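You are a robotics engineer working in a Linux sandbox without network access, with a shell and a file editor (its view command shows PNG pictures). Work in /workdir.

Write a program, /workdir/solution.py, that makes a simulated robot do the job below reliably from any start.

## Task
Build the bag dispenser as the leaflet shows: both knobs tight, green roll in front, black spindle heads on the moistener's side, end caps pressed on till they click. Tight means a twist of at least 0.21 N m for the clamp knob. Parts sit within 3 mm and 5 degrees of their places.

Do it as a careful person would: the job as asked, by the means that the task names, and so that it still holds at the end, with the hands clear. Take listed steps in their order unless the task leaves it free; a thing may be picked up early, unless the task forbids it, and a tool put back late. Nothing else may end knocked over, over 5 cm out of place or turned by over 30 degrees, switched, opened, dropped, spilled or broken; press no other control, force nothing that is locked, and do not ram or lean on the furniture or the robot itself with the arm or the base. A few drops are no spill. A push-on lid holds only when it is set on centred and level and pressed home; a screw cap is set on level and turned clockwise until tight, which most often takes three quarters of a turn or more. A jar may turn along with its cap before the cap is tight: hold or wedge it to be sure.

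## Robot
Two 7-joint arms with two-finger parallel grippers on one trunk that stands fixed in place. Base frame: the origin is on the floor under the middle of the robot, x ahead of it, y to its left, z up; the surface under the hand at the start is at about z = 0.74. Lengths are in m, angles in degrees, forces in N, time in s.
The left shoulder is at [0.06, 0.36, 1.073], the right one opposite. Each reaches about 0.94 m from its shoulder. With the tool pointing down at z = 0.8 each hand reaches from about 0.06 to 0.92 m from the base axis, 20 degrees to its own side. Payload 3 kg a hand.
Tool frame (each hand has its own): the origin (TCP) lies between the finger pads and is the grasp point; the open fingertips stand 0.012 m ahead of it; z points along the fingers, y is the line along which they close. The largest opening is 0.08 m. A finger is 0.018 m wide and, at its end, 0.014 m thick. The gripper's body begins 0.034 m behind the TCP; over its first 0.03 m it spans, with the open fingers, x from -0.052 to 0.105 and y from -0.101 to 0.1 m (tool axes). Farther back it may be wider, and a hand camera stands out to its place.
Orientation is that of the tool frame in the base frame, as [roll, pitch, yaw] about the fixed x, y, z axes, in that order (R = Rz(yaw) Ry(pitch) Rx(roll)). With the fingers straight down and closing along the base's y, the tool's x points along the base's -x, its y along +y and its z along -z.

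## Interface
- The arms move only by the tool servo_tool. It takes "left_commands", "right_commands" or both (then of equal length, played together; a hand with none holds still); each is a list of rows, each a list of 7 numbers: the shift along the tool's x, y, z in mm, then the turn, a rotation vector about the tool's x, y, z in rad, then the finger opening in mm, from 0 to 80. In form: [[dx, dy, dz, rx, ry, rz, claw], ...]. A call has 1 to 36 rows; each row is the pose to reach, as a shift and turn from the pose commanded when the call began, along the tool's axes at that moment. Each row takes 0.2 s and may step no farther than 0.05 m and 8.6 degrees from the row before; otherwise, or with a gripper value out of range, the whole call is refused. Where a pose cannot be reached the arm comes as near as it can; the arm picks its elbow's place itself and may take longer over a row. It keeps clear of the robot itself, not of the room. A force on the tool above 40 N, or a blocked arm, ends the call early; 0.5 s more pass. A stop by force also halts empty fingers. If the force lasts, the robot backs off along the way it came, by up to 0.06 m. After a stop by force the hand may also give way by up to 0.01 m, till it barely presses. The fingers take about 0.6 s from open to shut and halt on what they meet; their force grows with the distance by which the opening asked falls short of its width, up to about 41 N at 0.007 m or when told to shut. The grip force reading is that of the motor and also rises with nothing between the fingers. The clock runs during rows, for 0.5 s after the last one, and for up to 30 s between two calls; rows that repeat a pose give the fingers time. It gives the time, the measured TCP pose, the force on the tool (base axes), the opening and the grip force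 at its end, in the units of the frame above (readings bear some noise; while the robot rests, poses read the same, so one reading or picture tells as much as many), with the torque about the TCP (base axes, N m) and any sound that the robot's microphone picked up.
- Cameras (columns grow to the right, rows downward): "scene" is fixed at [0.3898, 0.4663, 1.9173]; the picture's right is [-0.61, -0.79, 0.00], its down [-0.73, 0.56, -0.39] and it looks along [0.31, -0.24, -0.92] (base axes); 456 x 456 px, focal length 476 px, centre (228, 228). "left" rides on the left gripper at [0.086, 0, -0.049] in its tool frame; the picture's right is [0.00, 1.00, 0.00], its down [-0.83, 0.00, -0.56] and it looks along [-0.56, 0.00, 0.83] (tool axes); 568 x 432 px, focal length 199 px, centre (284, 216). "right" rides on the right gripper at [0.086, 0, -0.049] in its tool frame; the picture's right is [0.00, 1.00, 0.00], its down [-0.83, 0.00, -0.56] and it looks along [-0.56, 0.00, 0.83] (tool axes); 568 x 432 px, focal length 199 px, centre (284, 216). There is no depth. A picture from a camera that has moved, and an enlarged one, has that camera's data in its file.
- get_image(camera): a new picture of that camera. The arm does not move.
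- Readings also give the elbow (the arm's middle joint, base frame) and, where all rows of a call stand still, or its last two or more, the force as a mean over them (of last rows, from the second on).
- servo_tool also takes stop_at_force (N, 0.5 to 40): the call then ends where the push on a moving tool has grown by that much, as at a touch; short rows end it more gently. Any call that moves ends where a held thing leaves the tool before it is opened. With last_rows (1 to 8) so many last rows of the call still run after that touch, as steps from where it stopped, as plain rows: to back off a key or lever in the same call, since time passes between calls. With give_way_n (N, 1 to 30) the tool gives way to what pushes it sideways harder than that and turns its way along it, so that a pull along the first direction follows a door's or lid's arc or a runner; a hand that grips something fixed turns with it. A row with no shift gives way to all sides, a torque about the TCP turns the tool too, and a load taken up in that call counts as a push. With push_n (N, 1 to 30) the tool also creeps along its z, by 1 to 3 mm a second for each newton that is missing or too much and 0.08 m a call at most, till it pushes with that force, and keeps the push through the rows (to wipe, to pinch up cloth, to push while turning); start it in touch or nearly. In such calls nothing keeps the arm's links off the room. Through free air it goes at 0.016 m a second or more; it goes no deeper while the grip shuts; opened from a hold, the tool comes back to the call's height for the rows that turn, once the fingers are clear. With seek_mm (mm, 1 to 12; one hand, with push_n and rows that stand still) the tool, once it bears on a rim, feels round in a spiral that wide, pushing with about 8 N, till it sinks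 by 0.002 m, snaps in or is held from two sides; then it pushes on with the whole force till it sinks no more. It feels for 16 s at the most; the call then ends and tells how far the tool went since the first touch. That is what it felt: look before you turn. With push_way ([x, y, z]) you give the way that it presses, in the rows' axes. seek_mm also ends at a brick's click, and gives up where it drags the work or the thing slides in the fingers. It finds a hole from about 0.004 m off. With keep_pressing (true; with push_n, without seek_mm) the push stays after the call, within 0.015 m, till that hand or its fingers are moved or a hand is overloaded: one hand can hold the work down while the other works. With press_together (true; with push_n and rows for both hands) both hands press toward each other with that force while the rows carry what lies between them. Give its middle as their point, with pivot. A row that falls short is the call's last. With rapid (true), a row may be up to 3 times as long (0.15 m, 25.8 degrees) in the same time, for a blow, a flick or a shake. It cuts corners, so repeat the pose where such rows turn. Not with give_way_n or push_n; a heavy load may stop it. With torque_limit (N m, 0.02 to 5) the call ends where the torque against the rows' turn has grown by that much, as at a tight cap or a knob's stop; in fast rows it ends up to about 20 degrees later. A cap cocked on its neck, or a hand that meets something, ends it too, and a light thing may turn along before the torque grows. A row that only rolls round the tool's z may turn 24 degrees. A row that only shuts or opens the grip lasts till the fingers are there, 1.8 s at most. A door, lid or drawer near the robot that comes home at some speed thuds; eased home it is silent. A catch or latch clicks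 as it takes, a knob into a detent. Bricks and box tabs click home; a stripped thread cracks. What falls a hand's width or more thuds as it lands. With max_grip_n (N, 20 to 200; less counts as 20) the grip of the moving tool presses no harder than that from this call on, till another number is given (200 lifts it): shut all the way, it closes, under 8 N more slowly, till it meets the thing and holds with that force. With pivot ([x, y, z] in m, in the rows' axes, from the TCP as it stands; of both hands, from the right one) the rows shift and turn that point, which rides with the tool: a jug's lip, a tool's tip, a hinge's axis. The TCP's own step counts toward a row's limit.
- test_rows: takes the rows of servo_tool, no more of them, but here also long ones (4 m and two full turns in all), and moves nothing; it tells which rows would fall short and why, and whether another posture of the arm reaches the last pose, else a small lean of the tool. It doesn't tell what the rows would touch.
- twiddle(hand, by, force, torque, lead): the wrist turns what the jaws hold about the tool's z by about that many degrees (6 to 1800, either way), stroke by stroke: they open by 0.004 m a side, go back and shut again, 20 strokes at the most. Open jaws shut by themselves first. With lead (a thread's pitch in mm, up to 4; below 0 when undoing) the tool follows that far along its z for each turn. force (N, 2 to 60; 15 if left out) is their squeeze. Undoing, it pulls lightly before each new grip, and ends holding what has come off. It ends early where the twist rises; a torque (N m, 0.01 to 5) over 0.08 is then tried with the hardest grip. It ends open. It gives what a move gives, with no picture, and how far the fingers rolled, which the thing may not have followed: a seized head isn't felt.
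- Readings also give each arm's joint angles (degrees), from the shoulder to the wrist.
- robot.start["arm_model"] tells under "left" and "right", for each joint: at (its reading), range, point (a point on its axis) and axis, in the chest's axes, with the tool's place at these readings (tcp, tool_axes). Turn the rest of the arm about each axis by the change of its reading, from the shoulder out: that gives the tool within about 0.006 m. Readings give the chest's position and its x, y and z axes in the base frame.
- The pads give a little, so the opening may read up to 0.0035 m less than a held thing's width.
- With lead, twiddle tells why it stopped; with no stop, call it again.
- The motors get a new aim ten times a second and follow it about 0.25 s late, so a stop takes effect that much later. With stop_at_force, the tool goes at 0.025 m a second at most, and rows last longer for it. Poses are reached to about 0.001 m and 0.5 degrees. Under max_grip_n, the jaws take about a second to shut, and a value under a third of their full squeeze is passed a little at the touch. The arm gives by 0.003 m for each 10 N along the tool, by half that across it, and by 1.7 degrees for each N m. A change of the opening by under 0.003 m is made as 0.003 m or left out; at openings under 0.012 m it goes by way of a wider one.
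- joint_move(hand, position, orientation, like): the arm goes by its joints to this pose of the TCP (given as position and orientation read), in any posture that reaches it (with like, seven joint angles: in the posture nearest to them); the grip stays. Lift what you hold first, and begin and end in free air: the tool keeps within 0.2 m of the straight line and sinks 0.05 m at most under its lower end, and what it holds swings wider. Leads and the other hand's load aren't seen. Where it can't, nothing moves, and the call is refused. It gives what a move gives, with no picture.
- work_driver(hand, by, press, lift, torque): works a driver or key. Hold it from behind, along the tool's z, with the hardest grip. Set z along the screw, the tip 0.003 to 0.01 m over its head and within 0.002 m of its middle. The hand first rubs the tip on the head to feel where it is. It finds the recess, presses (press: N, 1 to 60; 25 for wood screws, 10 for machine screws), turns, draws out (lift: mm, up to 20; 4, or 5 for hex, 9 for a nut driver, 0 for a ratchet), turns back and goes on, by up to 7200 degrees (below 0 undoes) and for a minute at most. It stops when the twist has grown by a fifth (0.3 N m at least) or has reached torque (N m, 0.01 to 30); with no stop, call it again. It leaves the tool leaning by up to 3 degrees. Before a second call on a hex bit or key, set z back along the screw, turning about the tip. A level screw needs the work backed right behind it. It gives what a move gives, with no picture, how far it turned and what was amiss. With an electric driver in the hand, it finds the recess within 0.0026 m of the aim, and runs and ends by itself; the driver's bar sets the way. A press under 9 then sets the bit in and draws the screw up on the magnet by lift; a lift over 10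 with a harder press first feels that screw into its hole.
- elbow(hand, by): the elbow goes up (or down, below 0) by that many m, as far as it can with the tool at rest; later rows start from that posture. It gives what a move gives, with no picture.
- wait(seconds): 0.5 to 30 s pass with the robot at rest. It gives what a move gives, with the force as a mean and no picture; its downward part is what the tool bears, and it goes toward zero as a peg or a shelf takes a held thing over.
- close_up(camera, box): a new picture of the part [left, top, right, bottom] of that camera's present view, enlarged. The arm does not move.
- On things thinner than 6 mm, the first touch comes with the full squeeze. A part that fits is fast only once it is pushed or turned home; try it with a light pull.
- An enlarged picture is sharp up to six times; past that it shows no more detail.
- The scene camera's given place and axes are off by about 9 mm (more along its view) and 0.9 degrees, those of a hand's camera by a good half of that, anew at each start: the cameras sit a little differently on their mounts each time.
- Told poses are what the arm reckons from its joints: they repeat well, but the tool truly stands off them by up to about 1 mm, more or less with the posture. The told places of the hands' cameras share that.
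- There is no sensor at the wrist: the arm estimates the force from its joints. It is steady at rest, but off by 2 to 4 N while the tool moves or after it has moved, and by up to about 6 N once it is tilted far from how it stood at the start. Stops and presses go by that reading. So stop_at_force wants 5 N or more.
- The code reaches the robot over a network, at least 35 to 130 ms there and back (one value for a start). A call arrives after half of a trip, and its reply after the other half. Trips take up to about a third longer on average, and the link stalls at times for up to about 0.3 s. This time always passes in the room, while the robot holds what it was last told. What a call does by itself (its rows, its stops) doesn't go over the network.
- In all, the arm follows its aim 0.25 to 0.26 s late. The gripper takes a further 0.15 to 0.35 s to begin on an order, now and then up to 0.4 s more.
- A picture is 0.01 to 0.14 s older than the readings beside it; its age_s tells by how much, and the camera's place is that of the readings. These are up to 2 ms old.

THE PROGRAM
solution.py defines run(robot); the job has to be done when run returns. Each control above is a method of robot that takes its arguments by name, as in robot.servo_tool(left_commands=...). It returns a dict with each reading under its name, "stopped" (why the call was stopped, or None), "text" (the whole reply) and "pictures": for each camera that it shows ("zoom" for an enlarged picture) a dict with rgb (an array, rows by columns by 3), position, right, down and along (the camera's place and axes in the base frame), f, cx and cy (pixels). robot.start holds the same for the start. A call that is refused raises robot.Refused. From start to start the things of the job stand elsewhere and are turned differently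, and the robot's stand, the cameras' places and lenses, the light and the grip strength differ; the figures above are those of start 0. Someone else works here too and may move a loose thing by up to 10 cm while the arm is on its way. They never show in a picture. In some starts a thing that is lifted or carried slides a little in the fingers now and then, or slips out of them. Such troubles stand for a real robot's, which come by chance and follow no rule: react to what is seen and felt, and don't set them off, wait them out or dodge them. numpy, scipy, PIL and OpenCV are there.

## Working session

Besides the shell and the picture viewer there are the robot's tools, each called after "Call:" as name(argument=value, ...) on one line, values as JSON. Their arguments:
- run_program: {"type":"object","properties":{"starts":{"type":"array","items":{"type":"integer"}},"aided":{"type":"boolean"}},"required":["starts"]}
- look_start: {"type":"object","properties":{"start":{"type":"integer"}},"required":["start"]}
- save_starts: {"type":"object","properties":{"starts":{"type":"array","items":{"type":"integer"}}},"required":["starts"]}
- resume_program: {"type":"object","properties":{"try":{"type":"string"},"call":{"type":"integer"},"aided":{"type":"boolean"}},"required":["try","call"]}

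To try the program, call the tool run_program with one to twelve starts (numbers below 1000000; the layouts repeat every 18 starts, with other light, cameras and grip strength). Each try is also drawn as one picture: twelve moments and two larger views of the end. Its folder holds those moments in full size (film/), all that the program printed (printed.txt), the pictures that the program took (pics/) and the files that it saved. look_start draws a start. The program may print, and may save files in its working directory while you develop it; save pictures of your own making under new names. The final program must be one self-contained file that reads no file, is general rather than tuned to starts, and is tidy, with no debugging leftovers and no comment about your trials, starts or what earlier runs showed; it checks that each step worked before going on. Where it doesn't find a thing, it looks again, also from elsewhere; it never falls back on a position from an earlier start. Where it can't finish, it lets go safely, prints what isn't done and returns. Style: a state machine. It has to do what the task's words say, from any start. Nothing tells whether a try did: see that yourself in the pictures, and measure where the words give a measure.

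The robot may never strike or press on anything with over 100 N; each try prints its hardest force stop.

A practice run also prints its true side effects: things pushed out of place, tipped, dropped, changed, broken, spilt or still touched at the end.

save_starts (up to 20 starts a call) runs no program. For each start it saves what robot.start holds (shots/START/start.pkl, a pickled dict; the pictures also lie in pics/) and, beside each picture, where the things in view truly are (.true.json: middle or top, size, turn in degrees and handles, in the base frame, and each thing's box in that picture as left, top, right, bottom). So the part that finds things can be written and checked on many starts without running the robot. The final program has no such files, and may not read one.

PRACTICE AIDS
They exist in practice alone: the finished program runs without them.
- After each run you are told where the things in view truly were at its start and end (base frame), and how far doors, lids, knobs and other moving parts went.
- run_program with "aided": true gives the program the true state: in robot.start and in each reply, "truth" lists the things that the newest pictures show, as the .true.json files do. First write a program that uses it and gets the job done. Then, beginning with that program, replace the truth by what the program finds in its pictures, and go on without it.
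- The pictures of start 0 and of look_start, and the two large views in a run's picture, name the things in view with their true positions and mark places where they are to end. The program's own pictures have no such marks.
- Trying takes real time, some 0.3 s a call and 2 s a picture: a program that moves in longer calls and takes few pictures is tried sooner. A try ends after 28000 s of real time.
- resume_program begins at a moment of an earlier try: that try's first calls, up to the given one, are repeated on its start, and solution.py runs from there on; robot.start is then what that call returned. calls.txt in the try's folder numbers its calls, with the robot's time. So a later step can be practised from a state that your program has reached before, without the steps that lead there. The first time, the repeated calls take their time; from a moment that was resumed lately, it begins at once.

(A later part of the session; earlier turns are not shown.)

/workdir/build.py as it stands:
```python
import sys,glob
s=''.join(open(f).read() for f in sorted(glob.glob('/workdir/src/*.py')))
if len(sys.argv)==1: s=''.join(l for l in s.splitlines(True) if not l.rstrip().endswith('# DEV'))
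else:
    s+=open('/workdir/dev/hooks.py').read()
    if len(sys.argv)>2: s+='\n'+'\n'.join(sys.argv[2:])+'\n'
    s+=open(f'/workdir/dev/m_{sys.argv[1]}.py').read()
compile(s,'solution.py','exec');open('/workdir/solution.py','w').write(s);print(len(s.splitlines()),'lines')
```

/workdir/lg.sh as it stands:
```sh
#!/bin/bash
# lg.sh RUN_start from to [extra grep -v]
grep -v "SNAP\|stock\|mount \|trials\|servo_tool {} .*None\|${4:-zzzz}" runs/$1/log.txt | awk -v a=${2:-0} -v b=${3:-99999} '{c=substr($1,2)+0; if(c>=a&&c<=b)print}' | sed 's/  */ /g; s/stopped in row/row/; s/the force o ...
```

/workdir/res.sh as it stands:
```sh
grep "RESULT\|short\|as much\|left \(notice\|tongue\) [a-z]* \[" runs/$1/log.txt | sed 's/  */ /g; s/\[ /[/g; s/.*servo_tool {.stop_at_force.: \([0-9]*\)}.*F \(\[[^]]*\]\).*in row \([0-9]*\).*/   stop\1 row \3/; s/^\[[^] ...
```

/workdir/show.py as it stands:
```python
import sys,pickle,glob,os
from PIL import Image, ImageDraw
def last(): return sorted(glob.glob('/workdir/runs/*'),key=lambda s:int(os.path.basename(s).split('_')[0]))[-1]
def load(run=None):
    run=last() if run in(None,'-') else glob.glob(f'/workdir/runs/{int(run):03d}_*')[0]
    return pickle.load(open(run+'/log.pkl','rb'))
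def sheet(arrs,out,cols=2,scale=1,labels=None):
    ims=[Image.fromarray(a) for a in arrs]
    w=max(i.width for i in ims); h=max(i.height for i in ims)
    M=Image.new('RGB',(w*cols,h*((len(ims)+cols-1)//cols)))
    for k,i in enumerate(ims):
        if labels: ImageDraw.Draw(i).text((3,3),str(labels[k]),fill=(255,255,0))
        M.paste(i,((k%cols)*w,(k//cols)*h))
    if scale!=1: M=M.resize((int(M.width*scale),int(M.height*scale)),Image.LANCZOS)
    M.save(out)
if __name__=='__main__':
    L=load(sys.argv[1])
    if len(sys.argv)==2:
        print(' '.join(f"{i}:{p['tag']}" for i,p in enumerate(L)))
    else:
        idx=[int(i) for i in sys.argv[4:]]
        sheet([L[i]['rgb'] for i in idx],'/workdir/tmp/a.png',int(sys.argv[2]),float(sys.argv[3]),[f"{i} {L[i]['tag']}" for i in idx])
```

```bash
cd /workdir && cat src/g_base.py && python3 build.py full
```

```text
# ---------------------------------------------------------------- turning the base to face the robot

FACING, STEP_TURN, STEP_LENGTH, AXLE = -90.0, 5.0, 0.015, 0.145
BEST_PLACE = np.array([0.665, 0.04])
FIXTURES = (LEAFLET, REST, BLOCK, NOTICE, TONGUE, SPINDLE)
ELBOW_ROOM = Shape(30)
ELBOW_ROOM.rod((0, 0, 55), (0, 0, 100), 100)
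Step = collections.namedtuple("Step", "x y turns stud move")


class Route:
    """A way for the base to a place where both hands can work on it with its front toward the robot.

    A hand lifts one stud a little; the base then trails on its far edge like a cart on its axle.
    """

    def __init__(self, world):
        self.world, self.yaw = world, heading(world.base.pose[:3, 0])
        others = [thing for thing in world.things if thing is not world.base]
        self.fixed = footprints([thing for thing in others if thing.kind in FIXTURES])
        self.movable = footprints([thing for thing in others if thing.kind not in FIXTURES])
        self.plate = np.stack(np.meshgrid(np.linspace(-0.142, 0.142, 21), np.linspace(-0.088, 0.088, 13), [0]), -1).reshape(-1, 3)
        self.offsets = functools.cache(self.offsets)

    def offsets(self, turns):
        cells = np.round(self.plate @ rot(Z, self.yaw + turns * STEP_TURN).T / CELL).astype(int)
        return cells[:, 0] * self.fixed.shape[1] + cells[:, 1]

    def pose(self, step):
        return flat(step.x, step.y, self.yaw + step.turns * STEP_TURN)

    def rooms(self, step):
        row, column = round((step.x - AREA[0][0]) / CELL), round((step.y - AREA[0][1]) / CELL)
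        cells = self.offsets(step.turns) + row * self.fixed.shape[1] + column
        return self.fixed.take(cells, mode="clip").min(), self.movable.take(cells, mode="clip").min()

    def askew(self, step):
        return abs(wrap(self.yaw + step.turns * STEP_TURN - FACING))

    def will_do(self, step, slack=0.0):
        """Facing the robot, well on the table, and with its back within the left hand's reach."""
        return (self.askew(step) < 3 + 300 * slack and step.x > self.world.top.front + 0.095 - slack and step.y < 0.14 + slack
                and math.hypot(step.x + 0.012, 0.36 - step.y) < 0.775 + slack)

    def inset(self, step):
        """How far the studs, pins and ring keep from the table's edge, on which they can catch."""
        yaw = math.radians(self.yaw + step.turns * STEP_TURN)
        cos, sin = math.cos(yaw), math.sin(yaw)
        nearest = min(-STUD * abs(cos) - 4, -83 * abs(cos) - 24 * abs(sin) - 3, RING[0] * cos - RING[1] * sin - 24.5)
        return step.x + nearest * MM - self.world.top.front

    def stretch(self, step, stud):
        """How far a stud is from the nearer shoulder."""
        yaw, arm = math.radians(self.yaw + step.turns * STEP_TURN), stud * STUD * MM
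        return math.hypot(step.x + arm * math.cos(yaw) - 0.06, abs(step.y + arm * math.sin(yaw)) - 0.36)

    def following(self, step):
        yaw = math.radians(self.yaw + step.turns * STEP_TURN)
        for stud, move in itertools.product((1, -1), ((1, 0), (-1, 0), (0, 1), (0, -1))):
            ahead = STEP_LENGTH * move[0] - stud * AXLE
            axle = step.x + ahead * math.cos(yaw), step.y + ahead * math.sin(yaw)
            after = yaw + math.radians(STEP_TURN) * move[1]
            cos, sin = stud * math.cos(after), stud * math.sin(after)
            x, y = axle[0] + AXLE * cos, axle[1] + AXLE * sin
            on_table = min(x - 0.035, axle[0] - 0.088 * abs(sin) - 0.006) > self.world.top.front and abs(y) < 0.3
            following = Step(x, y, step.turns + move[1], stud, move)
            if on_table and max(self.stretch(step, stud), self.stretch(following, stud)) < 0.78:
                yield following

    def plan(self, stud=0):
        """The steps from where the base is; none if it may stay. Loose parts may lie in their way."""
        start = Step(*self.world.base.pose[:2, 3], 0, stud, None)
        if self.will_do(start, 0.006):
            return []
        margins = np.minimum(0.012, np.array(self.rooms(start)) - CELL / 2)
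        queue, seen, order = [(0.0, 0, 0.0, (start,), False)], set(), itertools.count(1)
        while queue:
            _, _, cost, steps, arrived = heapq.heappop(queue)
            last = steps[-1]
            key = round(last.x / 0.008), round(last.y / 0.008), last.turns, last.stud
            if arrived:
                return list(steps[1:])
            if key in seen or abs(last.turns) * STEP_TURN > 280:
                continue
            seen.add(key)
            if self.will_do(last):
                total = cost + 3 * math.hypot(last.x - BEST_PLACE[0], 0.6 * (last.y - BEST_PLACE[1]))
                heapq.heappush(queue, (total, next(order), total, steps, True))
            for step in self.following(last):
                fixed, movable = self.rooms(step)
                if fixed >= margins[0]:
                    tightness = 1 + 100 * max(0.0, 0.03 - min(fixed, movable)) + 0.5 * (self.inset(step) < 0.008)
                    total = (cost + (0.022 if step.move[1] else 0.015) * tightness + 0.12 * (movable < margins[1])
                             + 0.4 * (step.stud != last.stud) + 0.08 * (step.move != last.move))
                    heapq.heappush(queue, (total + 0.008 * self.askew(step), next(order), total, steps + (step,), False))
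        raise Trouble("there is no way to turn the base toward the robot")

    def swept(self, steps):
        """The room that the base and the hand on its stud take up along some steps."""
        return [(shape, self.pose(step) @ drawn(x * step.stud, 0, 0)) for step in steps for shape, x in ((BASE.shape, 0), (ELBOW_ROOM, STUD))]

    def in_the_way(self, steps):
        base = self.world.base
        return [thing for thing in self.world.things if thing is not base and thing.kind not in FIXTURES
                and min(clearance(base.shape, self.pose(step), thing.shape, thing.pose) for step in steps)
                < min(0.006, clearance(base.shape, base.pose, thing.shape, thing.pose) - 3 * MM)]


class Hauler(Handler):
    stud = 0

    def stud_tool(self, pose, stud, angle, height=26):
        """The tool on a stud of the base, turned by an angle against the base."""
        return posture(apply(pose, np.array([stud * STUD, 0, height]) * MM), heading(pose[:3, 0]) + angle)

    def steps_followed(self, arm, angle, route, leg):
        """The leading steps through which one grip on a stud can go."""
        tool = self.stud_tool(self.base.pose, leg[0].stud, angle)
        if arm.strain(tool) > 1 or self.room(arm, tool, 0.024, [self.base]) < 0.006:
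            return []
        for count, step in enumerate(leg):
            before, tool = tool, self.stud_tool(route.pose(step), step.stud, angle)
            if (arm.strain(tool) > 1 or abs(arm.turn_of(tool) - arm.turn_of(before)) > 90
                    or self.room(arm, tool, 0.024, [self.base]) < 0.006):
                return leg[:count]
        return leg

    def haul(self, route, steps):
        """Takes a stud and leads the base through a run of like steps; gives the number of steps done.

        The stud creeps out along the pads, so the fingers close as nearly as they can along the way it goes.
        """
        stud, move = steps[0].stud, steps[0].move
        run = list(itertools.takewhile(lambda step: (step.stud, step.move) == (stud, move), steps[:7]))
        insets = [route.inset(step) for step in run]
        climbs = min(insets) < 0.025 and insets[-1] >= insets[0]
        options = []
        for arm, angle in itertools.product(self.arms, range(0, 360, 15)):
            skew = abs(wrap(angle - 90 * move[0], 180))
            leg = self.steps_followed(arm, angle, route, run[:3] if climbs or skew > 15 else run)
            distance, turn = gap(arm.pose, self.stud_tool(self.base.pose, stud, angle))
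            if leg:
                options.append((skew / 20 + distance * 4 + turn / 100 - len(leg), skew, arm, angle, leg))
        if not options:
            tool = self.stud_tool(self.base.pose, stud, 0)
            self.set_aside(min(self.loose(CHEEK), key=lambda cheek: gap(cheek.pose, tool)[0]), route.swept(steps))
            return 0
        _, skew, arm, angle, leg = min(options, key=lambda option: option[0])
        self.visit(arm, shifted(self.stud_tool(self.base.pose, stud, angle), 0.04 * Z), 24)
        if not self.measure(arm, self.base):
            raise Lost(self.base)
        tool = self.stud_tool(self.base.pose, stud, angle)
        arm.move(tool, step=0.015)
        arm.set_claw(0)
        if not 0.004 < arm.opening < 0.011:
            raise Lost(self.base)
        tools = [tool] + [self.stud_tool(route.pose(step), stud, angle) for step in leg]
        tools[-1] = shifted(tools[-1], 1.5 * MM * unit(tools[-1][:3, 3] - tools[-2][:3, 3]))
        corners = [tool] + [shifted(corner, (0.011 if climbs else 0.007) * Z) for corner in tools] + [tools[-1]]
        pace = 0.004 if climbs or skew > 15 else 0.01
        reply = arm.play([pose for a, b in zip(corners, corners[1:]) for pose in arm.between(a, b, pace)], tool)
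        log('   haul', len(leg), move, arm.name, angle, skew, arm.force, round(arm.opening*1000,1), P(arm.pose))  # DEV
        self.base.pose = route.pose(leg[-1])
        arm.set_claw(24)
        arm.move(shifted(arm.pose, 0.04 * Z), step=0.015)
        if reply["stopped"] or not self.measure(arm, self.base, WIDE):
            raise Lost(self.base)
        return len(leg)

    def square_base(self):
        """Follows a route for as long as the base keeps to it; tells whether the base is in place."""
        route = Route(self)
        steps = route.plan(self.stud)
        if not steps:
            return True
        blockers = route.in_the_way(steps)
        log('route', len(steps), [b.kind.name for b in blockers], P(self.base.pose))  # DEV
        if blockers:
            self.set_aside(blockers[0], route.swept(steps))
        while steps and not blockers:
            count = self.haul(route, steps)
            if not count:
                break
            distance, askew = gap(self.base.pose, route.pose(steps[count - 1]))
            self.stud, steps = steps[0].stud, steps[count:]
            if distance > 0.007 or askew > 2.5:
                break
        return False
2445 lines
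```

Call:
run_program(starts=[116,117,118,119,120,121])

```text
start 116: the program ran to its end; ended at 1688 s after 821 calls; force stops 0; side effects: none; picture: runs/059_start116/film.png
truly, at the start (base frame, m): dispenser base middle [0.781, 0.031, 0.754], turned 161.0 degrees; dispenser cheek middle [0.842, -0.168, 0.782], turned -93.0 degrees; dispenser cheek middle [0.957, 0.261, 0.782], turned 62.0 degrees; green produce roll middle [0.622, 0.36, 0.765], turned 153.0 degrees; roll spindle middle [0.65, -0.358, 0.766], turned -174.0 degrees; red produce roll middle [0.742, 0.249, 0.765], turned 180.0 degrees; roll spindle middle [0.71, -0.354, 0.766], turned -174.0 degrees; tongue bar middle [0.897, 0.455, 0.771], turned -76.0 degrees; notice plate middle [0.951, 0.469, 0.785], turned -76.0 degrees; finger moistener middle [0.807, -0.332, 0.756], turned 44.0 degrees; clamp knob middle [0.609, -0.183, 0.755], turned -84.0 degrees; clamp knob middle [0.684, -0.194, 0.755], turned -71.0 degrees; end cap middle [0.717, 0.53, 0.751], turned 157.0 degrees; end cap middle [0.82, 0.492, 0.751], turned 149.0 degrees; spindle rest middle [0.679, -0.344, 0.754], turned -86.0 degrees
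truly, at the end (base frame, m): dispenser base middle [0.688, 0.038, 0.754], turned -88.0 degrees; dispenser cheek middle [0.691, -0.053, 0.79], turned -90.0 degrees; dispenser cheek middle [0.686, 0.129, 0.79], turned 91.0 degrees; green produce roll middle [0.652, 0.036, 0.792], turned -176.0 degrees; roll spindle middle [0.652, 0.034, 0.795], turned -178.0 degrees; red produce roll middle [0.724, 0.036, 0.792], turned -178.0 degrees; roll spindle middle [0.724, 0.035, 0.795], turned -178.0 degrees; tongue bar middle [0.617, 0.037, 0.828], turned -88.0 degrees; notice plate middle [0.761, 0.038, 0.842], turned -88.0 degrees; finger moistener middle [0.63, -0.08, 0.764], turned 60.0 degrees; clamp knob middle [0.685, 0.153, 0.768], turned -86.0 degrees; clamp knob middle [0.691, -0.077, 0.768], turned -71.0 degrees; end cap middle [0.722, 0.114, 0.795], turned 4.0 degrees; end cap middle [0.65, 0.113, 0.795], turned -178.0 degrees; bread bag roll middle [0.674, -0.687, 0.762], turned 0.0 degrees; spindle rest middle [0.679, -0.344, 0.754], turned -86.0 degrees
The dispenser is built.

start 117: the program ran to its end; ended at 1802 s after 894 calls; force stops 0; side effects: none; picture: runs/059_start117/film.png
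truly, at the start (base frame, m): dispenser base middle [0.792, 0.141, 0.754], turned 142.0 degrees; dispenser cheek middle [0.91, -0.177, 0.782], turned 3.0 degrees; dispenser cheek middle [0.894, 0.367, 0.782], turned 83.0 degrees; green produce roll middle [0.621, 0.4, 0.765], turned 149.0 degrees; roll spindle middle [0.668, -0.221, 0.766], turned -166.0 degrees; red produce roll middle [0.734, 0.428, 0.765], turned 155.0 degrees; roll spindle middle [0.727, -0.209, 0.766], turned -166.0 degrees; tongue bar middle [0.885, 0.55, 0.771], turned -117.0 degrees; notice plate middle [0.935, 0.524, 0.785], turned -117.0 degrees; finger moistener middle [0.802, -0.09, 0.756], turned 35.0 degrees; clamp knob middle [0.595, -0.087, 0.755], turned 54.0 degrees; clamp knob middle [0.659, -0.071, 0.755], turned -90.0 degrees; end cap middle [0.744, 0.528, 0.751], turned 155.0 degrees; end cap middle [0.678, 0.591, 0.751], turned 144.0 degrees; spindle rest middle [0.695, -0.203, 0.754], turned -78.0 degrees
truly, at the end (base frame, m): dispenser base middle [0.664, 0.125, 0.754], turned -94.0 degrees; dispenser cheek middle [0.659, 0.034, 0.79], turned -95.0 degrees; dispenser cheek middle [0.67, 0.216, 0.79], turned 85.0 degrees; green produce roll middle [0.628, 0.126, 0.792], turned 177.0 degrees; roll spindle middle [0.628, 0.125, 0.795], turned 177.0 degrees; red produce roll middle [0.7, 0.121, 0.792], turned 177.0 degrees; roll spindle middle [0.7, 0.119, 0.795], turned 177.0 degrees; tongue bar middle [0.592, 0.13, 0.828], turned -93.0 degrees; notice plate middle [0.736, 0.12, 0.842], turned -93.0 degrees; finger moistener middle [0.595, 0.012, 0.764], turned 63.0 degrees; clamp knob middle [0.671, 0.24, 0.768], turned 47.0 degrees; clamp knob middle [0.657, 0.01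, 0.768], turned -112.0 degrees; end cap middle [0.704, 0.198, 0.795], turned 1.0 degrees; end cap middle [0.632, 0.204, 0.795], turned 177.0 degrees; bread bag roll middle [0.674, -0.587, 0.762], turned 0.0 degrees; snack bag roll middle [0.674, -0.662, 0.762], turned 0.0 degrees
While trying to put the moistener in its ring: the moistener does not go into its place.
While trying to put the moistener in its ring: the moistener does not go into its place.
The dispenser is built.

start 118: the program ran to its end; ended at 1872 s after 883 calls; force stops 0; side effects: none; picture: runs/059_start118/film.png
truly, at the start (base frame, m): dispenser base middle [0.799, 0.043, 0.754], turned -17.0 degrees; dispenser cheek middle [0.894, -0.164, 0.782], turned -85.0 degrees; dispenser cheek middle [0.975, 0.287, 0.782], turned 2.0 degrees; green produce roll middle [0.646, 0.321, 0.765], turned -171.0 degrees; roll spindle middle [0.621, -0.359, 0.766], turned -156.0 degrees; red produce roll middle [0.725, 0.28, 0.765], turned -176.0 degrees; roll spindle middle [0.677, -0.338, 0.766], turned -156.0 degrees; tongue bar middle [0.81, 0.456, 0.771], turned -90.0 degrees; notice plate middle [0.866, 0.456, 0.785], turned -90.0 degrees; finger moistener middle [0.817, -0.351, 0.756], turned 139.0 degrees; clamp knob middle [0.643, -0.154, 0.755], turned -120.0 degrees; clamp knob middle [0.718, -0.153, 0.755], turned -79.0 degrees; end cap middle [0.629, 0.435, 0.751], turned -146.0 degrees; end cap middle [0.736, 0.476, 0.751], turned 143.0 degrees; spindle rest middle [0.644, -0.337, 0.754], turned -69.0 degrees
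truly, at the end (base frame, m): dispenser base middle [0.654, 0.081, 0.754], turned -88.0 degrees; dispenser cheek middle [0.658, -0.01, 0.79], turned -89.0 degrees; dispenser cheek middle [0.65, 0.172, 0.79], turned 91.0 degrees; green produce roll middle [0.618, 0.078, 0.792], turned 3.0 degrees; roll spindle middle [0.618, 0.077, 0.795], turned -7.0 degrees; red produce roll middle [0.69, 0.081, 0.792], turned -177.0 degrees; roll spindle middle [0.69, 0.08, 0.795], turned -177.0 degrees; tongue bar middle [0.582, 0.08, 0.828], turned -87.0 degrees; notice plate middle [0.726, 0.083, 0.842], turned -87.0 degrees; finger moistener middle [0.598, -0.038, 0.764], turned 155.0 degrees; clamp knob middle [0.659, -0.034, 0.768], turned -121.0 degrees; clamp knob middle [0.649, 0.196, 0.768], turned -138.0 degrees; end cap middle [0.686, 0.158, 0.795], turned 4.0 degrees; end cap middle [0.614, 0.156, 0.795], turned 3.0 degrees; bread bag roll middle [0.674, -0.687, 0.762], turned 0.0 degrees; spindle rest middle [0.644, -0.337, 0.754], turned -69.0 degrees
While trying to set the cheeks on the base: the cheek is not where it was thought to be.
While trying to screw both knobs tight: the knob is not where it was thought to be.
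While trying to put the moistener in its ring: the moistener has slipped in the fingers.
The dispenser is built.

start 119: the program ran to its end; ended at 1459 s after 706 calls; force stops 0; side effects: none; picture: runs/059_start119/film.png
truly, at the start (base frame, m): dispenser base middle [0.725, 0.092, 0.754], turned -107.0 degrees; dispenser cheek middle [0.88, -0.218, 0.782], turned -90.0 degrees; dispenser cheek middle [0.964, 0.211, 0.782], turned 27.0 degrees; green produce roll middle [0.611, 0.369, 0.765], turned 176.0 degrees; roll spindle middle [0.666, -0.367, 0.766], turned -176.0 degrees; red produce roll middle [0.717, 0.375, 0.765], turned 167.0 degrees; roll spindle middle [0.726, -0.365, 0.766], turned -176.0 degrees; tongue bar middle [0.84, 0.475, 0.771], turned -111.0 degrees; notice plate middle [0.893, 0.454, 0.785], turned -111.0 degrees; finger moistener middle [0.831, -0.311, 0.756], turned -123.0 degrees; clamp knob middle [0.591, -0.135, 0.755], turned -79.0 degrees; clamp knob middle [0.692, -0.223, 0.755], turned 75.0 degrees; end cap middle [0.649, 0.459, 0.751], turned 179.0 degrees; end cap middle [0.638, 0.502, 0.751], turned -158.0 degrees; spindle rest middle [0.695, -0.354, 0.754], turned -88.0 degrees; plate block middle [0.866, 0.465, 0.75], turned -111.0 degrees
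truly, at the end (base frame, m): dispenser base middle [0.687, 0.099, 0.754], turned -93.0 degrees; dispenser cheek middle [0.683, 0.008, 0.79], turned -94.0 degrees; dispenser cheek middle [0.692, 0.189, 0.79], turned 86.0 degrees; green produce roll middle [0.651, 0.098, 0.792], turned 177.0 degrees; roll spindle middle [0.651, 0.098, 0.795], turned 178.0 degrees; red produce roll middle [0.723, 0.093, 0.792], turned -4.0 degrees; tongue bar middle [0.616, 0.103, 0.828], turned -93.0 degrees; notice plate middle [0.76, 0.093, 0.842], turned -93.0 degrees; finger moistener middle [0.621, -0.014, 0.764], turned -111.0 degrees; clamp knob middle [0.682, -0.016, 0.768], turned -99.0 degrees; clamp knob middle [0.693, 0.213, 0.768], turned 84.0 degrees; end cap middle [0.655, 0.176, 0.795], turned 177.0 degrees; end cap middle [0.727, 0.172, 0.795], turned 0.0 degrees; bread bag roll middle [0.674, -0.687, 0.762], turned 0.0 degrees; spindle rest middle [0.695, -0.354, 0.754], turned -89.0 degrees; snack bag roll middle [0.674, -0.762, 0.762], turned 0.0 degrees
While trying to screw both knobs tight: the knob sits awry in the fingers.
The dispenser is built.

start 120: the program ran to its end; ended at 1463 s after 668 calls; force stops 1, the hardest at 40 N; side effects: none; picture: runs/059_start120/film.png
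truly, at the start (base frame, m): dispenser base middle [0.786, 0.093, 0.754], turned -115.0 degrees; dispenser cheek middle [0.839, -0.177, 0.782], turned 117.0 degrees; dispenser cheek middle [0.864, 0.327, 0.782], turned 97.0 degrees; green produce roll middle [0.605, 0.363, 0.765], turned 179.0 degrees; roll spindle middle [0.612, -0.291, 0.766], turned -165.0 degrees; red produce roll middle [0.704, 0.365, 0.765], turned 160.0 degrees; roll spindle middle [0.67, -0.278, 0.766], turned -165.0 degrees; tongue bar middle [0.889, 0.506, 0.771], turned -106.0 degrees; notice plate middle [0.943, 0.491, 0.785], turned -106.0 degrees; finger moistener middle [0.804, -0.323, 0.756], turned -121.0 degrees; clamp knob middle [0.601, -0.146, 0.755], turned -107.0 degrees; clamp knob middle [0.591, -0.053, 0.755], turned -74.0 degrees; end cap middle [0.593, 0.473, 0.751], turned 179.0 degrees; end cap middle [0.648, 0.504, 0.751], turned 175.0 degrees; spindle rest middle [0.639, -0.272, 0.754], turned -77.0 degrees
truly, at the end (base frame, m): dispenser base middle [0.643, 0.122, 0.754], turned -90.0 degrees; dispenser cheek middle [0.644, 0.213, 0.79], turned 89.0 degrees; dispenser cheek middle [0.643, 0.031, 0.79], turned -91.0 degrees; green produce roll middle [0.607, 0.122, 0.792], turned -179.0 degrees; roll spindle middle [0.608, 0.12, 0.795], turned -180.0 degrees; red produce roll middle [0.679, 0.121, 0.792], turned -180.0 degrees; roll spindle middle [0.679, 0.118, 0.795], turned -180.0 degrees; tongue bar middle [0.571, 0.124, 0.828], turned -90.0 degrees; notice plate middle [0.716, 0.12, 0.842], turned -90.0 degrees; finger moistener middle [0.581, 0.005, 0.764], turned -106.0 degrees; clamp knob middle [0.644, 0.237, 0.768], turned -109.0 degrees; clamp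 knob middle [0.643, 0.007, 0.768], turned -90.0 degrees; end cap middle [0.679, 0.197, 0.795], turned -180.0 degrees; end cap middle [0.607, 0.199, 0.795], turned 0.0 degrees; bread bag roll middle [0.674, -0.637, 0.762], turned 0.0 degrees; snack bag roll middle [0.674, -0.712, 0.762], turned 0.0 degrees
While trying to set the notice plate and the tongue bar in their notches: the left hand did not get there: stopped in row 29 (left hand): the force on the tool passed its limit at 40 N (the readings are from after the stop); the commanded pose is now the measured one.
The dispenser is built.

start 121: the program ran to its end; ended at 1608 s after 773 calls; force stops 1, the hardest at 40 N; side effects: none; picture: runs/059_start121/film.png
truly, at the start (base frame, m): dispenser base middle [0.736, 0.156, 0.754], turned 37.0 degrees; dispenser cheek middle [0.844, -0.107, 0.782], turned -84.0 degrees; dispenser cheek middle [0.869, 0.374, 0.782], turned 90.0 degrees; green produce roll middle [0.632, 0.408, 0.765], turned 162.0 degrees; roll spindle middle [0.653, -0.223, 0.766], turned 178.0 degrees; red produce roll middle [0.736, 0.45, 0.765], turned -173.0 degrees; roll spindle middle [0.713, -0.229, 0.766], turned 178.0 degrees; tongue bar middle [0.837, 0.523, 0.771], turned -68.0 degrees; notice plate middle [0.889, 0.544, 0.785], turned -68.0 degrees; finger moistener middle [0.83, -0.237, 0.756], turned -115.0 degrees; clamp knob middle [0.607, -0.095, 0.755], turned 68.0 degrees; clamp knob middle [0.672, -0.05, 0.755], turned -107.0 degrees; end cap middle [0.66, 0.503, 0.751], turned -176.0 degrees; end cap middle [0.615, 0.542, 0.751], turned 173.0 degrees; spindle rest middle [0.684, -0.214, 0.754], turned -95.0 degrees
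truly, at the end (base frame, m): dispenser base middle [0.654, 0.133, 0.754], turned -92.0 degrees; dispenser cheek middle [0.651, 0.042, 0.79], turned -93.0 degrees; dispenser cheek middle [0.657, 0.224, 0.79], turned 87.0 degrees; green produce roll middle [0.617, 0.132, 0.792], turned -2.0 degrees; red produce roll middle [0.689, 0.129, 0.792], turned 179.0 degrees; roll spindle middle [0.617, 0.131, 0.795], turned 179.0 degrees; tongue bar middle [0.582, 0.137, 0.828], turned -92.0 degrees; notice plate middle [0.726, 0.129, 0.842], turned -91.0 degrees; finger moistener middle [0.588, 0.018, 0.764], turned -102.0 degrees; clamp knob middle [0.658, 0.248, 0.768], turned 65.0 degrees; clamp knob middle [0.649, 0.018, 0.768], turned -123.0 degrees; end cap middle [0.691, 0.207, 0.795], turned -1.0 degrees; end cap middle [0.62, 0.21, 0.795], turned 0.0 degrees; bread bag roll middle [0.674, -0.587, 0.762], turned 0.0 degrees; snack bag roll middle [0.674, -0.662, 0.762], turned 0.0 degrees; freezer sticker box middle [0.809, -0.583, 0.77], turned -87.0 degrees
truly, parts that move: delivery box left bottom flap turns from 90 (shut) to 0 (open) degrees: 0 at the start, 0 to 0 on the way, 0 at the end
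While trying to turn the base toward the robot: the base is not where it was thought to be.
The dispenser is built.
```

```bash
cd /workdir; ls runs | tail -7; for s in 116 117 118 119 120 121; do echo "== $s"; grep -a "turned\|torque_limit" runs/059_start$s/log.txt | sed 's/  */ /g; s/.*M \(\[[^]]*\]\).*| \(None\|stopped in row [0-9]*\).*/M\1 \2/; s/.*turned.*\] \[.* \([-0-9.]*\) *\]/t\1/' | tr '\n' ' '; echo; grep -a "short\|left notice\|left tongue" runs/059_start$s/log.txt | sed 's/^\[[^]]*\]//; s/  */ /g' | tr '\n' ' ' | cut -c1-700; echo; done
```

```text
058_start115
059_start116
059_start117
059_start118
059_start119
059_start120
059_start121
== 116
M[-0.07 -0.16 -0.13] stopped in row 15 t1.35 M[0.32 0.12 0. ] stopped in row 14 t1.11 
 short [-0.03 0.25 -0.47]  short [-0.28 0.61 0.65]  short [ 0.49 0.18 -0. ]  short [ 1.01 -0.31 -0.04]  measure left notice plate 0.95 [ 0.17 -0.16 0. ] [ 0. 0. -0.06]  measure left notice plate held 0.87 [ 1.02 -0.27 0.05] [-0.22 0.05 -0.15]  short [-0.19 0.34 1.88]  left notice plate [0.56 0.03 0.3 ]  measure left tongue bar 0.63 [-0.88 1.48 0. ] [0. 0. 0.06]  measure left tongue bar held 0.81 [1.13 0.13 0.75] [-0.17 0.26 0.03]  short [ 0.68 0.07 10.05]  short [-0.61 0.3 2.27]  left tongue bar [-0.26 0.59 1.82]  short [-0.46 -0.27 -0.48] 

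== 117
M[ 0.31 -0.04 -0.04] stopped in row 13 t1.36 M[ 0.41 -0.23 -0.09] stopped in row 16 t1.54 
 short [-0.28 -0.47 -0.2 ]  short [-0.15 0.09 -0.15]  short [ 0.53 -0.4 0.02]  short [0.26 0.71 7.32]  measure left notice plate 0.94 [ 0.5 -1.21 0. ] [ 0. 0. -0.11]  measure left notice plate held 0.82 [ 0.37 -0.14 -0.92] [ 0.07 -0.32 -0.05]  short [ 0.08 0.49 -0.08]  left notice plate [-0.25 0.11 0.21]  measure left tongue bar 0.74 [0.55 1.09 0. ] [0. 0. 0.15]  measure left tongue bar held 0.74 [-0.83 0.06 0.89] [0.03 0.74 0.05]  short [0.27 1.01 0.34]  left tongue bar [ 0.36 0.11 -0.02]  short [-0.01 0.26 6.46]  short [-0.11 0.11 7.14]  short [0.01 0.26 7.13]  short [-0.51 0.52 6.9 ]  short [ 0.86 -0.42 6.87]  short [-0.68 0.77 6.93]  short [-0.15 0.26 -0.28] 

== 118
M[-0.11 -0.03 -0.05] stopped in row 13 t1.09 M[-0.17 0.11 0.08] stopped in row 13 t1.09 
 short [-0.43 0.03 -0.59]  short [ 0.1 -0.18 -0.56]  short [ 0.11 -0.33 0.29]  short [-0.01 -0.93 0.35]  measure left notice plate 0.66 [-0.06 0.72 0. ] [0. 0. 0.53]  measure left notice plate held 0.92 [ 0.39 -0.68 0.21] [-0.4 0.06 0.02]  short [-0.29 -0.05 -0.3 ]  left notice plate [ 0.1 -0.36 -0.83]  measure left tongue bar 0.69 [ 0.33 -0.4 0. ] [0. 0. 0.75]  measure left tongue bar held 0.78 [1.55 0.09 0.16] [ 0.21 -0.75 -0.17]  short [-0.01 1.03 -0.06]  left tongue bar [-0.31 0.15 0.36]  short [ 0.07 0.36 -0.78] 

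== 119
M[0.03 0.06 0.06] stopped in row 14 t1.45 M[ 0.23 0.11 -0.01] stopped in row 13 t1.31 
 short [-0.28 0.55 -0.17]  short [ 0.3 0.32 -0.4 ]  short [ 0.13 -0.32 0.41]  short [-0.26 0.13 9.07]  short [-0.5 0.15 8.91]  short [ 0.08 0.1 -0.08]  measure left notice plate 0.9 [ 0.79 -1.11 0. ] [ 0. 0. -0.01]  measure left notice plate held 0.84 [-0.43 -0.22 0.84] [0.15 0.01 0.14]  short [0.35 0.4 1.21]  left notice plate [ 0.75 0.31 -0.24]  measure left tongue bar 0.74 [ 0.49 -0.64 0. ] [ 0. 0. -0.1]  measure left tongue bar held 0.67 [-1.38 -0.02 0.41] [ 0.09 1.94 -0.13]  short [-0.02 0.39 -0.1 ]  left tongue bar [0.61 0.83 0.01]  short [-0.93 1.07 -0.71] 

== 120
M[-0.03 0.06 0.04] stopped in row 14 t1.42 M[ 0.08 -0.11 0.08] stopped in row 13 t 
 short [0.36 0.26 0.02]  short [-0.02 0.14 -0.21]  short [-0.77 0.06 0.23]  short [-0.52 0.03 7.55]  measure left notice plate 0.94 [0.89 1.21 0. ] [ 0. 0. -0.32]  measure left notice plate held 0.96 [-0.29 -0.66 0.64] [-0.52 -0.24 -0.02]  short [ 0.04 -0.16 -0.29]  left notice plate [ 0.36 0.51 -0.39]  measure left tongue bar 0.72 [-0.45 1.46 0. ] [ 0. 0. -0.37]  measure left tongue bar held 0.74 [1.22 0.35 0.17] [-0.01 -0.55 0.19]  short [-0.28 1.05 0.3 ]  left tongue bar [ 0.39 0.06 -0.22]  short [-0.38 -0.07 -0.86] 

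== 121
M[ 0.62 -0.06 0.1 ] stopped in row 13 t1.16 M[-0.2 -0.01 0.25] stopped in row 14 t1.19 
 short [-0.15 0.21 -0.76]  short [-0.13 -0.02 -0.57]  short [-0.74 -0.21 0.29]  short [-0.46 0.09 0.62]  measure left notice plate 0.81 [-0.21 0.87 0. ] [0. 0. 0.13]  measure left notice plate held 0.56 [0.5 0.14 0.19] [-0.22 -0.25 -0.03]  short [ 0.03 0.52 -1.58]  left notice plate [-0.37 -0.06 0.17]  measure left tongue bar 0.54 [0.78 0.92 0. ] [0. 0. 0.01]  measure left tongue bar held 0.84 [-0.71 -0.16 0.55] [-0.29 -0.07 0.13]  short [0.24 0.47 0.03]  left tongue bar [-0.65 0.18 0.79]  short [-0.08 0.22 -0.89] 
```

```bash
cd /workdir && W=170 ./lg.sh 059_start120 0 9999 STATE | grep -a -B12 -A6 "TROUBLE" | cut -c1-200; echo; W=170 ./lg.sh 059_start121 0 9999 STATE | grep -a -B8 "TROUBLE"
```

```text
[592 1300s v158] sight base 0.70 [-0.38 -1.24 -0.23] [-0.01 0.14 -0.15] tongue bar 0.83 [-0.12 -0.12 0.06] [-0.15 0.23 -0.02]
[598 1306s v160] sight base 0.82 [0.17 -0.44 -0.29] [-0.02 0.13 -0.03] tongue bar 0.87 [0.01 -0.06 0.01] [-0.05 -0.04 -0.02]
[603 1319s v160] left servo_tool {'stop_at_force': 14} [570.1 123.6 853.5] [179.6 -3.8 89.8] F [6. -2.5 -2.3] M [-0.01 -0.21 0.42] w 4.6 40.8 | None {}
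[604 1327s v160] left servo_tool {'stop_at_force': 14} [570.5 124.6 849.3] [179.7 -1. 90.1] F [2.5 -0.9 -1.5] M [-0.18 -0.15 0.29] w 4.6 40.9 | None {}
[606 1331s v160] left servo_tool {'stop_at_force': 16} [570.7 125.1 832.3] [179.9 -0.5 90. ] F [3.3 1.7 7.8] M [0.06 0.08 0.35] w 4.6 41.0 | None {}
[606 1331s v160] short [-0.28 1.05 0.3 ]
[610 1335s v162] sight base 0.70 [-0.31 0.33 -0.38] [-0.08 0.1 0.12] tongue bar 0.68 [0.21 0.46 -0.23] [0.03 0. 0.08]
[610 1335s v162] left tongue bar [0.39 0.06 -0.22]
[612 1341s v163] measure left plate block 0.83 [-0.35 0.97 -0. ] [0. 0. -0.19]
[612 1341s v163] slide 127.72545448285221 26 [732.8 548.9 759. ] [180. 26. 164.7]
[614 1350s v163] left servo_tool {} [849.5 517.4 765.1] [-179.8 26. 164.8] F [-0.4 2.1 0.8] M [-0.18 0.22 -0.12] w 79.9 0.1 | row 29 (left hand): the force on the tool pa
[614 1350s v163] missed [5.66 0.42 -3.98] [0.15 -0. -0.11] row 29 (left hand): the force on the tool passed its limit at 40 N (the readings are from after the stop); the 
[614 1350s v163] TROUBLE PLATES the left hand did not get there: row 29 (left hand): the force on the tool passed its limit at 40 N (the readings are from after the stop)
[634 1393s v171] take moistener right [804.1 -322.9 763. ] [-180. 12. -134.4] [581.9 5.6 770.5] [179.9 12. -119.9]
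[636 1405s v172] measure right moistener 0.58 [-0.19 -0.76 0. ] [0. 0. -0.]
[637 1409s v172] right servo_tool {'stop_at_force': 15} [803.4 -323.5 762.6] [179.8 12. -134.4] F [0.5 3.1 -1. ] M [-0.22 0.09 0.12] w 54.2 0.1 | None {'stops so far': '1
[643 1416s v173] measure right moistener held 0.62 [1.57 2.34 -0.92] [0.75 -0.89 -0. ]
[647 1426s v175] sight base 0.78 [-0.24 1.16 -0.01] [0.04 0.04 -0.19] moistener 0.62 [-0.17 0.19 -0.05] [-0.23 0.24 0. ]
[653 1432s v177] sight base 0.80 [-0.12 -0.02 -0.18] [0. -0. 0.06] moistener 0.58 [-0.09 -0.29 0.07] [-0.3 -0.11 0. ]

[68 152s v19] missed [0.11 4.18 4.1 ] [-0. -0. -0.1] chest axes: [[1.0, 0.0, 0.0], [0.0, 1.0, 0.0], [0.0, 0.0, 1.0]]
[70 153s v20] measure left base 0.92 [-2.12 0.23 0. ] [0. 0. 0.26]
[72 155s v21] measure left base 0.74 [0.08 0.26 0. ] [0. 0. -0.01]
[75 164s v21] haul 3 (1, 0) left 270 0.0 [-12.7 5.6 4.9] 7.5 [577. 224.9 768.3] [-179.9 0.1 68. ]
[78 167s v22] measure left base 0.93 [-2.01 0.64 -0. ] [0. 0. 0.3]
[80 168s v23] measure left base 0.78 [0.2 0.08 -0. ] [0. 0. -0.03]
[83 176s v23] left servo_tool {} [637.2 199.6 767.6] [-179.6 -0.3 67.5] F [3.2 -0.9 -0.2] M [-0.32 -0.33 0.15] w 7.5 35.4 | row 18 (left hand): the force on the tool pass
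[83 176s v23] haul 5 (1, 0) left 270 0.0 [3.2 -0.9 -0.2] 7.5 [637.2 199.6 767.6] [-179.6 -0.3 67.5]
[85 179s v23] TROUBLE BASE the base is not where it was thought to be
```

```bash
cd /workdir && W=230 ./lg.sh 059_start117 0 9999 STATE | awk '/take moistener/{f=1} f' | grep -av "final\|joint_move" | head -44 | cut -c1-230
```

```text
[687 1424s v186] take moistener right [801.3 -89.3 763. ] [-180. 12. -150.] [594.9 14.6 771.6] [179.8 11.8 -123.6]
[689 1430s v187] measure right moistener 0.68 [-0.37 -0.46 0. ] [0. 0. -0.]
[690 1434s v187] right servo_tool {'stop_at_force': 15} [800.4 -89.4 762.8] [179.7 11.8 -149.8] F [-0.8 -0.5 -3. ] M [-0.01 -0.17 0.02] w 53.6 0.1 | None {}
[696 1440s v188] measure right moistener held 0.4 [0.34 -0.11 0.25] [-0.31 0.79 0.01]
[699 1446s v190] sight base 0.77 [0.6 1.51 0.02] [0.14 0.07 0.03] moistener 0.42 [-2.65 -2.1 1.22] [-1.89 2.61 0.03]
[705 1451s v192] sight base 0.75 [-0.08 0.11 0.09] [0.17 -0. -0.13] moistener 0.31 [0.49 0.47 -0.1 ] [-0.07 -0.02 -0. ]
[710 1458s v192] right servo_tool {'stop_at_force': 8} [596.3 14.7 776.1] [179.4 16.5 -123.9] F [-0.6 -1.7 -2.7] M [0.19 -0.12 0.06] w 38.2 38.8 | row 7 (right hand): touch
[710 1458s v192] short [-0.01 0.26 6.46]
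[711 1465s v192] right servo_tool {'push_n': 10, 'seek_mm': 3, 'push_way': [0.28401534470392265, -0.010040553269935665, 0.9587671621737707]} [593.3 11.5 771.8] [180. 16.2 -123.8] F [0. 0. -0.7] M [-0.02 -0.18 -0.09] w 38.2 39.3 | 
[714 1467s v194] sight base 0.72 [0.28 0.08 -0.16] [0.12 0.05 -0.02] moistener 0.35 [-1.21 -1.5 0.29] [-0.38 0.69 0.01]
[720 1471s v196] sight base 0.70 [-0.42 -0.04 0.13] [0.21 -0.01 0.02] moistener 0.35 [-0. -0.03 0.02] [-0.05 0.04 0. ]
[725 1478s v196] right servo_tool {'stop_at_force': 8} [596.4 16.6 776.5] [179.3 17.3 -123.6] F [0.4 1.4 -2. ] M [-0.17 -0.01 -0.01] w 38.2 39.3 | row 6 (right hand): touch
[725 1478s v196] short [-0.11 0.11 7.14]
[726 1490s v196] right servo_tool {'push_n': 10, 'seek_mm': 3, 'push_way': [0.297374874077786, -0.011664313484986769, 0.9546895453801435]} [593.9 11. 771.6] [-179.7 16.6 -126.1] F [1.2 -0.9 -0.6] M [0.14 -0.04 -0.02] w 38.2 38.5 |
[729 1491s v198] sight base 0.72 [0.15 -0.13 0.09] [0.15 0.01 -0.04] moistener 0.37 [-0.33 -0.47 0.11] [-0.44 0.63 0.01]
[735 1496s v200] sight base 0.68 [-0.06 -0.48 -0.05] [0.1 0.05 0.36] moistener 0.37 [-0.01 0.05 0.04] [0.04 -0.04 -0. ]
[740 1503s v200] right servo_tool {'stop_at_force': 8} [596.6 16.3 776.2] [179.2 17.8 -123.4] F [0.3 -1.3 -1.2] M [0.13 -0.1 0.17] w 38.2 39.2 | row 7 (right hand): touch
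[740 1503s v200] short [0.01 0.26 7.13]
[741 1514s v200] right servo_tool {'push_n': 10, 'seek_mm': 3, 'push_way': [0.30569530496310565, -0.013293802287666773, 0.9520365829863106]} [593.5 11.4 771.3] [179.5 17.6 -123.9] F [1. 0.4 -2.3] M [0.03 -0.1 0.1 ] w 38.2 39.2 | r
[742 1515s v200] TROUBLE MOISTENER the moistener does not go into its place
[747 1524s v201] measure right moistener held 0.37 [-0.22 -0.34 0.11] [-0.75 0.75 0.02]
[752 1530s v201] right servo_tool {'stop_at_force': 7} [602.1 -72.8 763.7] [179.1 18.8 -108.5] F [0. 0. -1.5] M [-0.03 -0.06 0.03] w 38.2 39.2 | row 5 (right hand): touch
[755 1534s v202] measure right moistener 0.58 [2.14 2.5 0. ] [0. 0. 0.]
[773 1574s v210] take moistener right [602.5 -70.5 763. ] [180. 12. -108.4] [596. 13.4 770.7] [-179.9 12.1 -123.3]
[776 1593s v211] measure right moistener 0.54 [0.32 -0.66 0. ] [0. 0. -0.]
[777 1597s v211] right servo_tool {'stop_at_force': 15} [603.2 -71.4 763.3] [-180. 12.1 -108.4] F [-0.2 -1.4 -3. ] M [0.12 -0.19 0.02] w 52.2 0.1 | None {}
[780 1601s v212] measure right moistener held 0.36 [-1.64 -1.9 1.13] [-2.83 2.65 0.01]
[783 1604s v214] sight base 0.81 [-0.34 0. 0.08] [0.07 0.08 -0.13] moistener 0.45 [-0.67 -1.78 0.34] [-0.5 0.14 0. ]
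[789 1608s v216] sight base 0.71 [0.11 0.66 -0.09] [0.21 0.04 -0.25] moistener 0.33 [0.61 1.01 -0.15] [0.05 -0.15 -0. ]
[795 1614s v218] sight base 0.73 [-0.07 0.1 -0.19] [0.18 0.03 0.01] moistener 0.36 [-0.17 -0.2 0.04] [-0.17 -0.18 -0. ]
[800 1620s v218] right servo_tool {'stop_at_force': 8} [597. 15.8 776.6] [179.7 16.7 -123.8] F [1.1 -1.2 -2.6] M [0.05 -0.08 0.07] w 38.2 38.9 | row 6 (right hand): touch
[800 1620s v218] short [-0.51 0.52 6.9 ]
[801 1632s v218] right servo_tool {'push_n': 10, 'seek_mm': 3, 'push_way': [0.28736051984971195, -0.005015123939930338, 0.9578093652515464]} [594.3 11.2 772.2] [179.6 16.4 -124.1] F [1. 0.1 -1.7] M [0.1 -0.18 0.1 ] w 38.2 38.8 | r
[804 1634s v220] sight base 0.72 [0.24 0.17 -0.11] [0.2 0.05 -0.05] moistener 0.37 [-0.82 -1.38 0.34] [-0.66 0.59 0.01]
[810 1638s v222] sight base 0.77 [-0.26 -0.74 0.01] [0.13 0.04 0.27] moistener 0.35 [-0.01 -0.13 -0. ] [-0.07 0.08 0. ]
[815 1645s v222] right servo_tool {'stop_at_force': 8} [596.2 15.6 776.5] [179.7 17.7 -123.6] F [0.2 0.3 -0.8] M [-0.15 -0.09 0.13] w 38.2 39.3 | row 6 (right hand): touch
[815 1645s v222] short [0.86 -0.42 6.87]
[816 1657s v222] right servo_tool {'push_n': 10, 'seek_mm': 3, 'push_way': [0.3040330609254903, -0.004988101059430594, 0.952648422405715]} [593.5 11.7 772.2] [-179.2 17.4 -123.1] F [0.4 -0.3 -1.4] M [0.05 -0.04 0.03] w 38.2 38.9 |
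[819 1658s v224] sight base 0.69 [0.08 -0.23 0.03] [0.12 0.09 -0.05] moistener 0.37 [-0.06 -0.2 0.05] [-0.25 0.11 0. ]
[825 1663s v226] sight base 0.71 [-0.26 0.1 0.13] [0.09 0.03 0.08] moistener 0.35 [-0.04 0.14 0.02] [0. 0. -0.]
[830 1670s v226] right servo_tool {'stop_at_force': 8} [597.5 17.2 776.7] [179.4 17.9 -123.9] F [-1.4 -1.9 -0.9] M [0.16 -0.15 0.08] w 38.2 39.2 | row 6 (right hand): touch
[830 1670s v226] short [-0.68 0.77 6.93]
[831 1683s v226] right servo_tool {'push_n': 10, 'seek_mm': 3, 'push_way': [0.30735661779980705, -0.009964891163653011, 0.9515422273544982]} [593.7 11.9 772.3] [179.7 17.3 -124. ] F [0.4 0.8 -0.6] M [-0.14 -0.23 0. ] w 38.2 38.6 |
[832 1684s v226] TROUBLE MOISTENER the moistener does not go into its place
```

```bash
cd /workdir && python3 off.py 59.117 3 0.8 187 195 223 && cp tmp/a.png tmp/b.png && python3 off.py 59.117 3 0.8 raw 187 195 223 && python3 -c "
import cv2,numpy as np
cv2.imwrite('tmp/a.png',np.vstack([cv2.imread('tmp/b.png'),cv2.imread('tmp/a.png')]))"; grep -a "seek_mm" runs/059_start117/log.txt | tail -3 | sed 's/.*| //' | cut -c1-400
```

```text
stopped in row 4 (right hand): it sank and bears again, or is held from two sides; the commanded pose is now the measured one {'the right tool went since the first touch': [-0.0032, -0.0048, -0.0047]}
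stopped in row 4 (right hand): it sank and bears again, or is held from two sides; the commanded pose is now the measured one {'the right tool went since the first touch': [-0.0029, -0.0042, -0.0042]}
stopped in row 4 (right hand): it sank and bears again, or is held from two sides; the commanded pose is now the measured one {'the right tool went since the first touch': [-0.004, -0.0054, -0.0046]}
```

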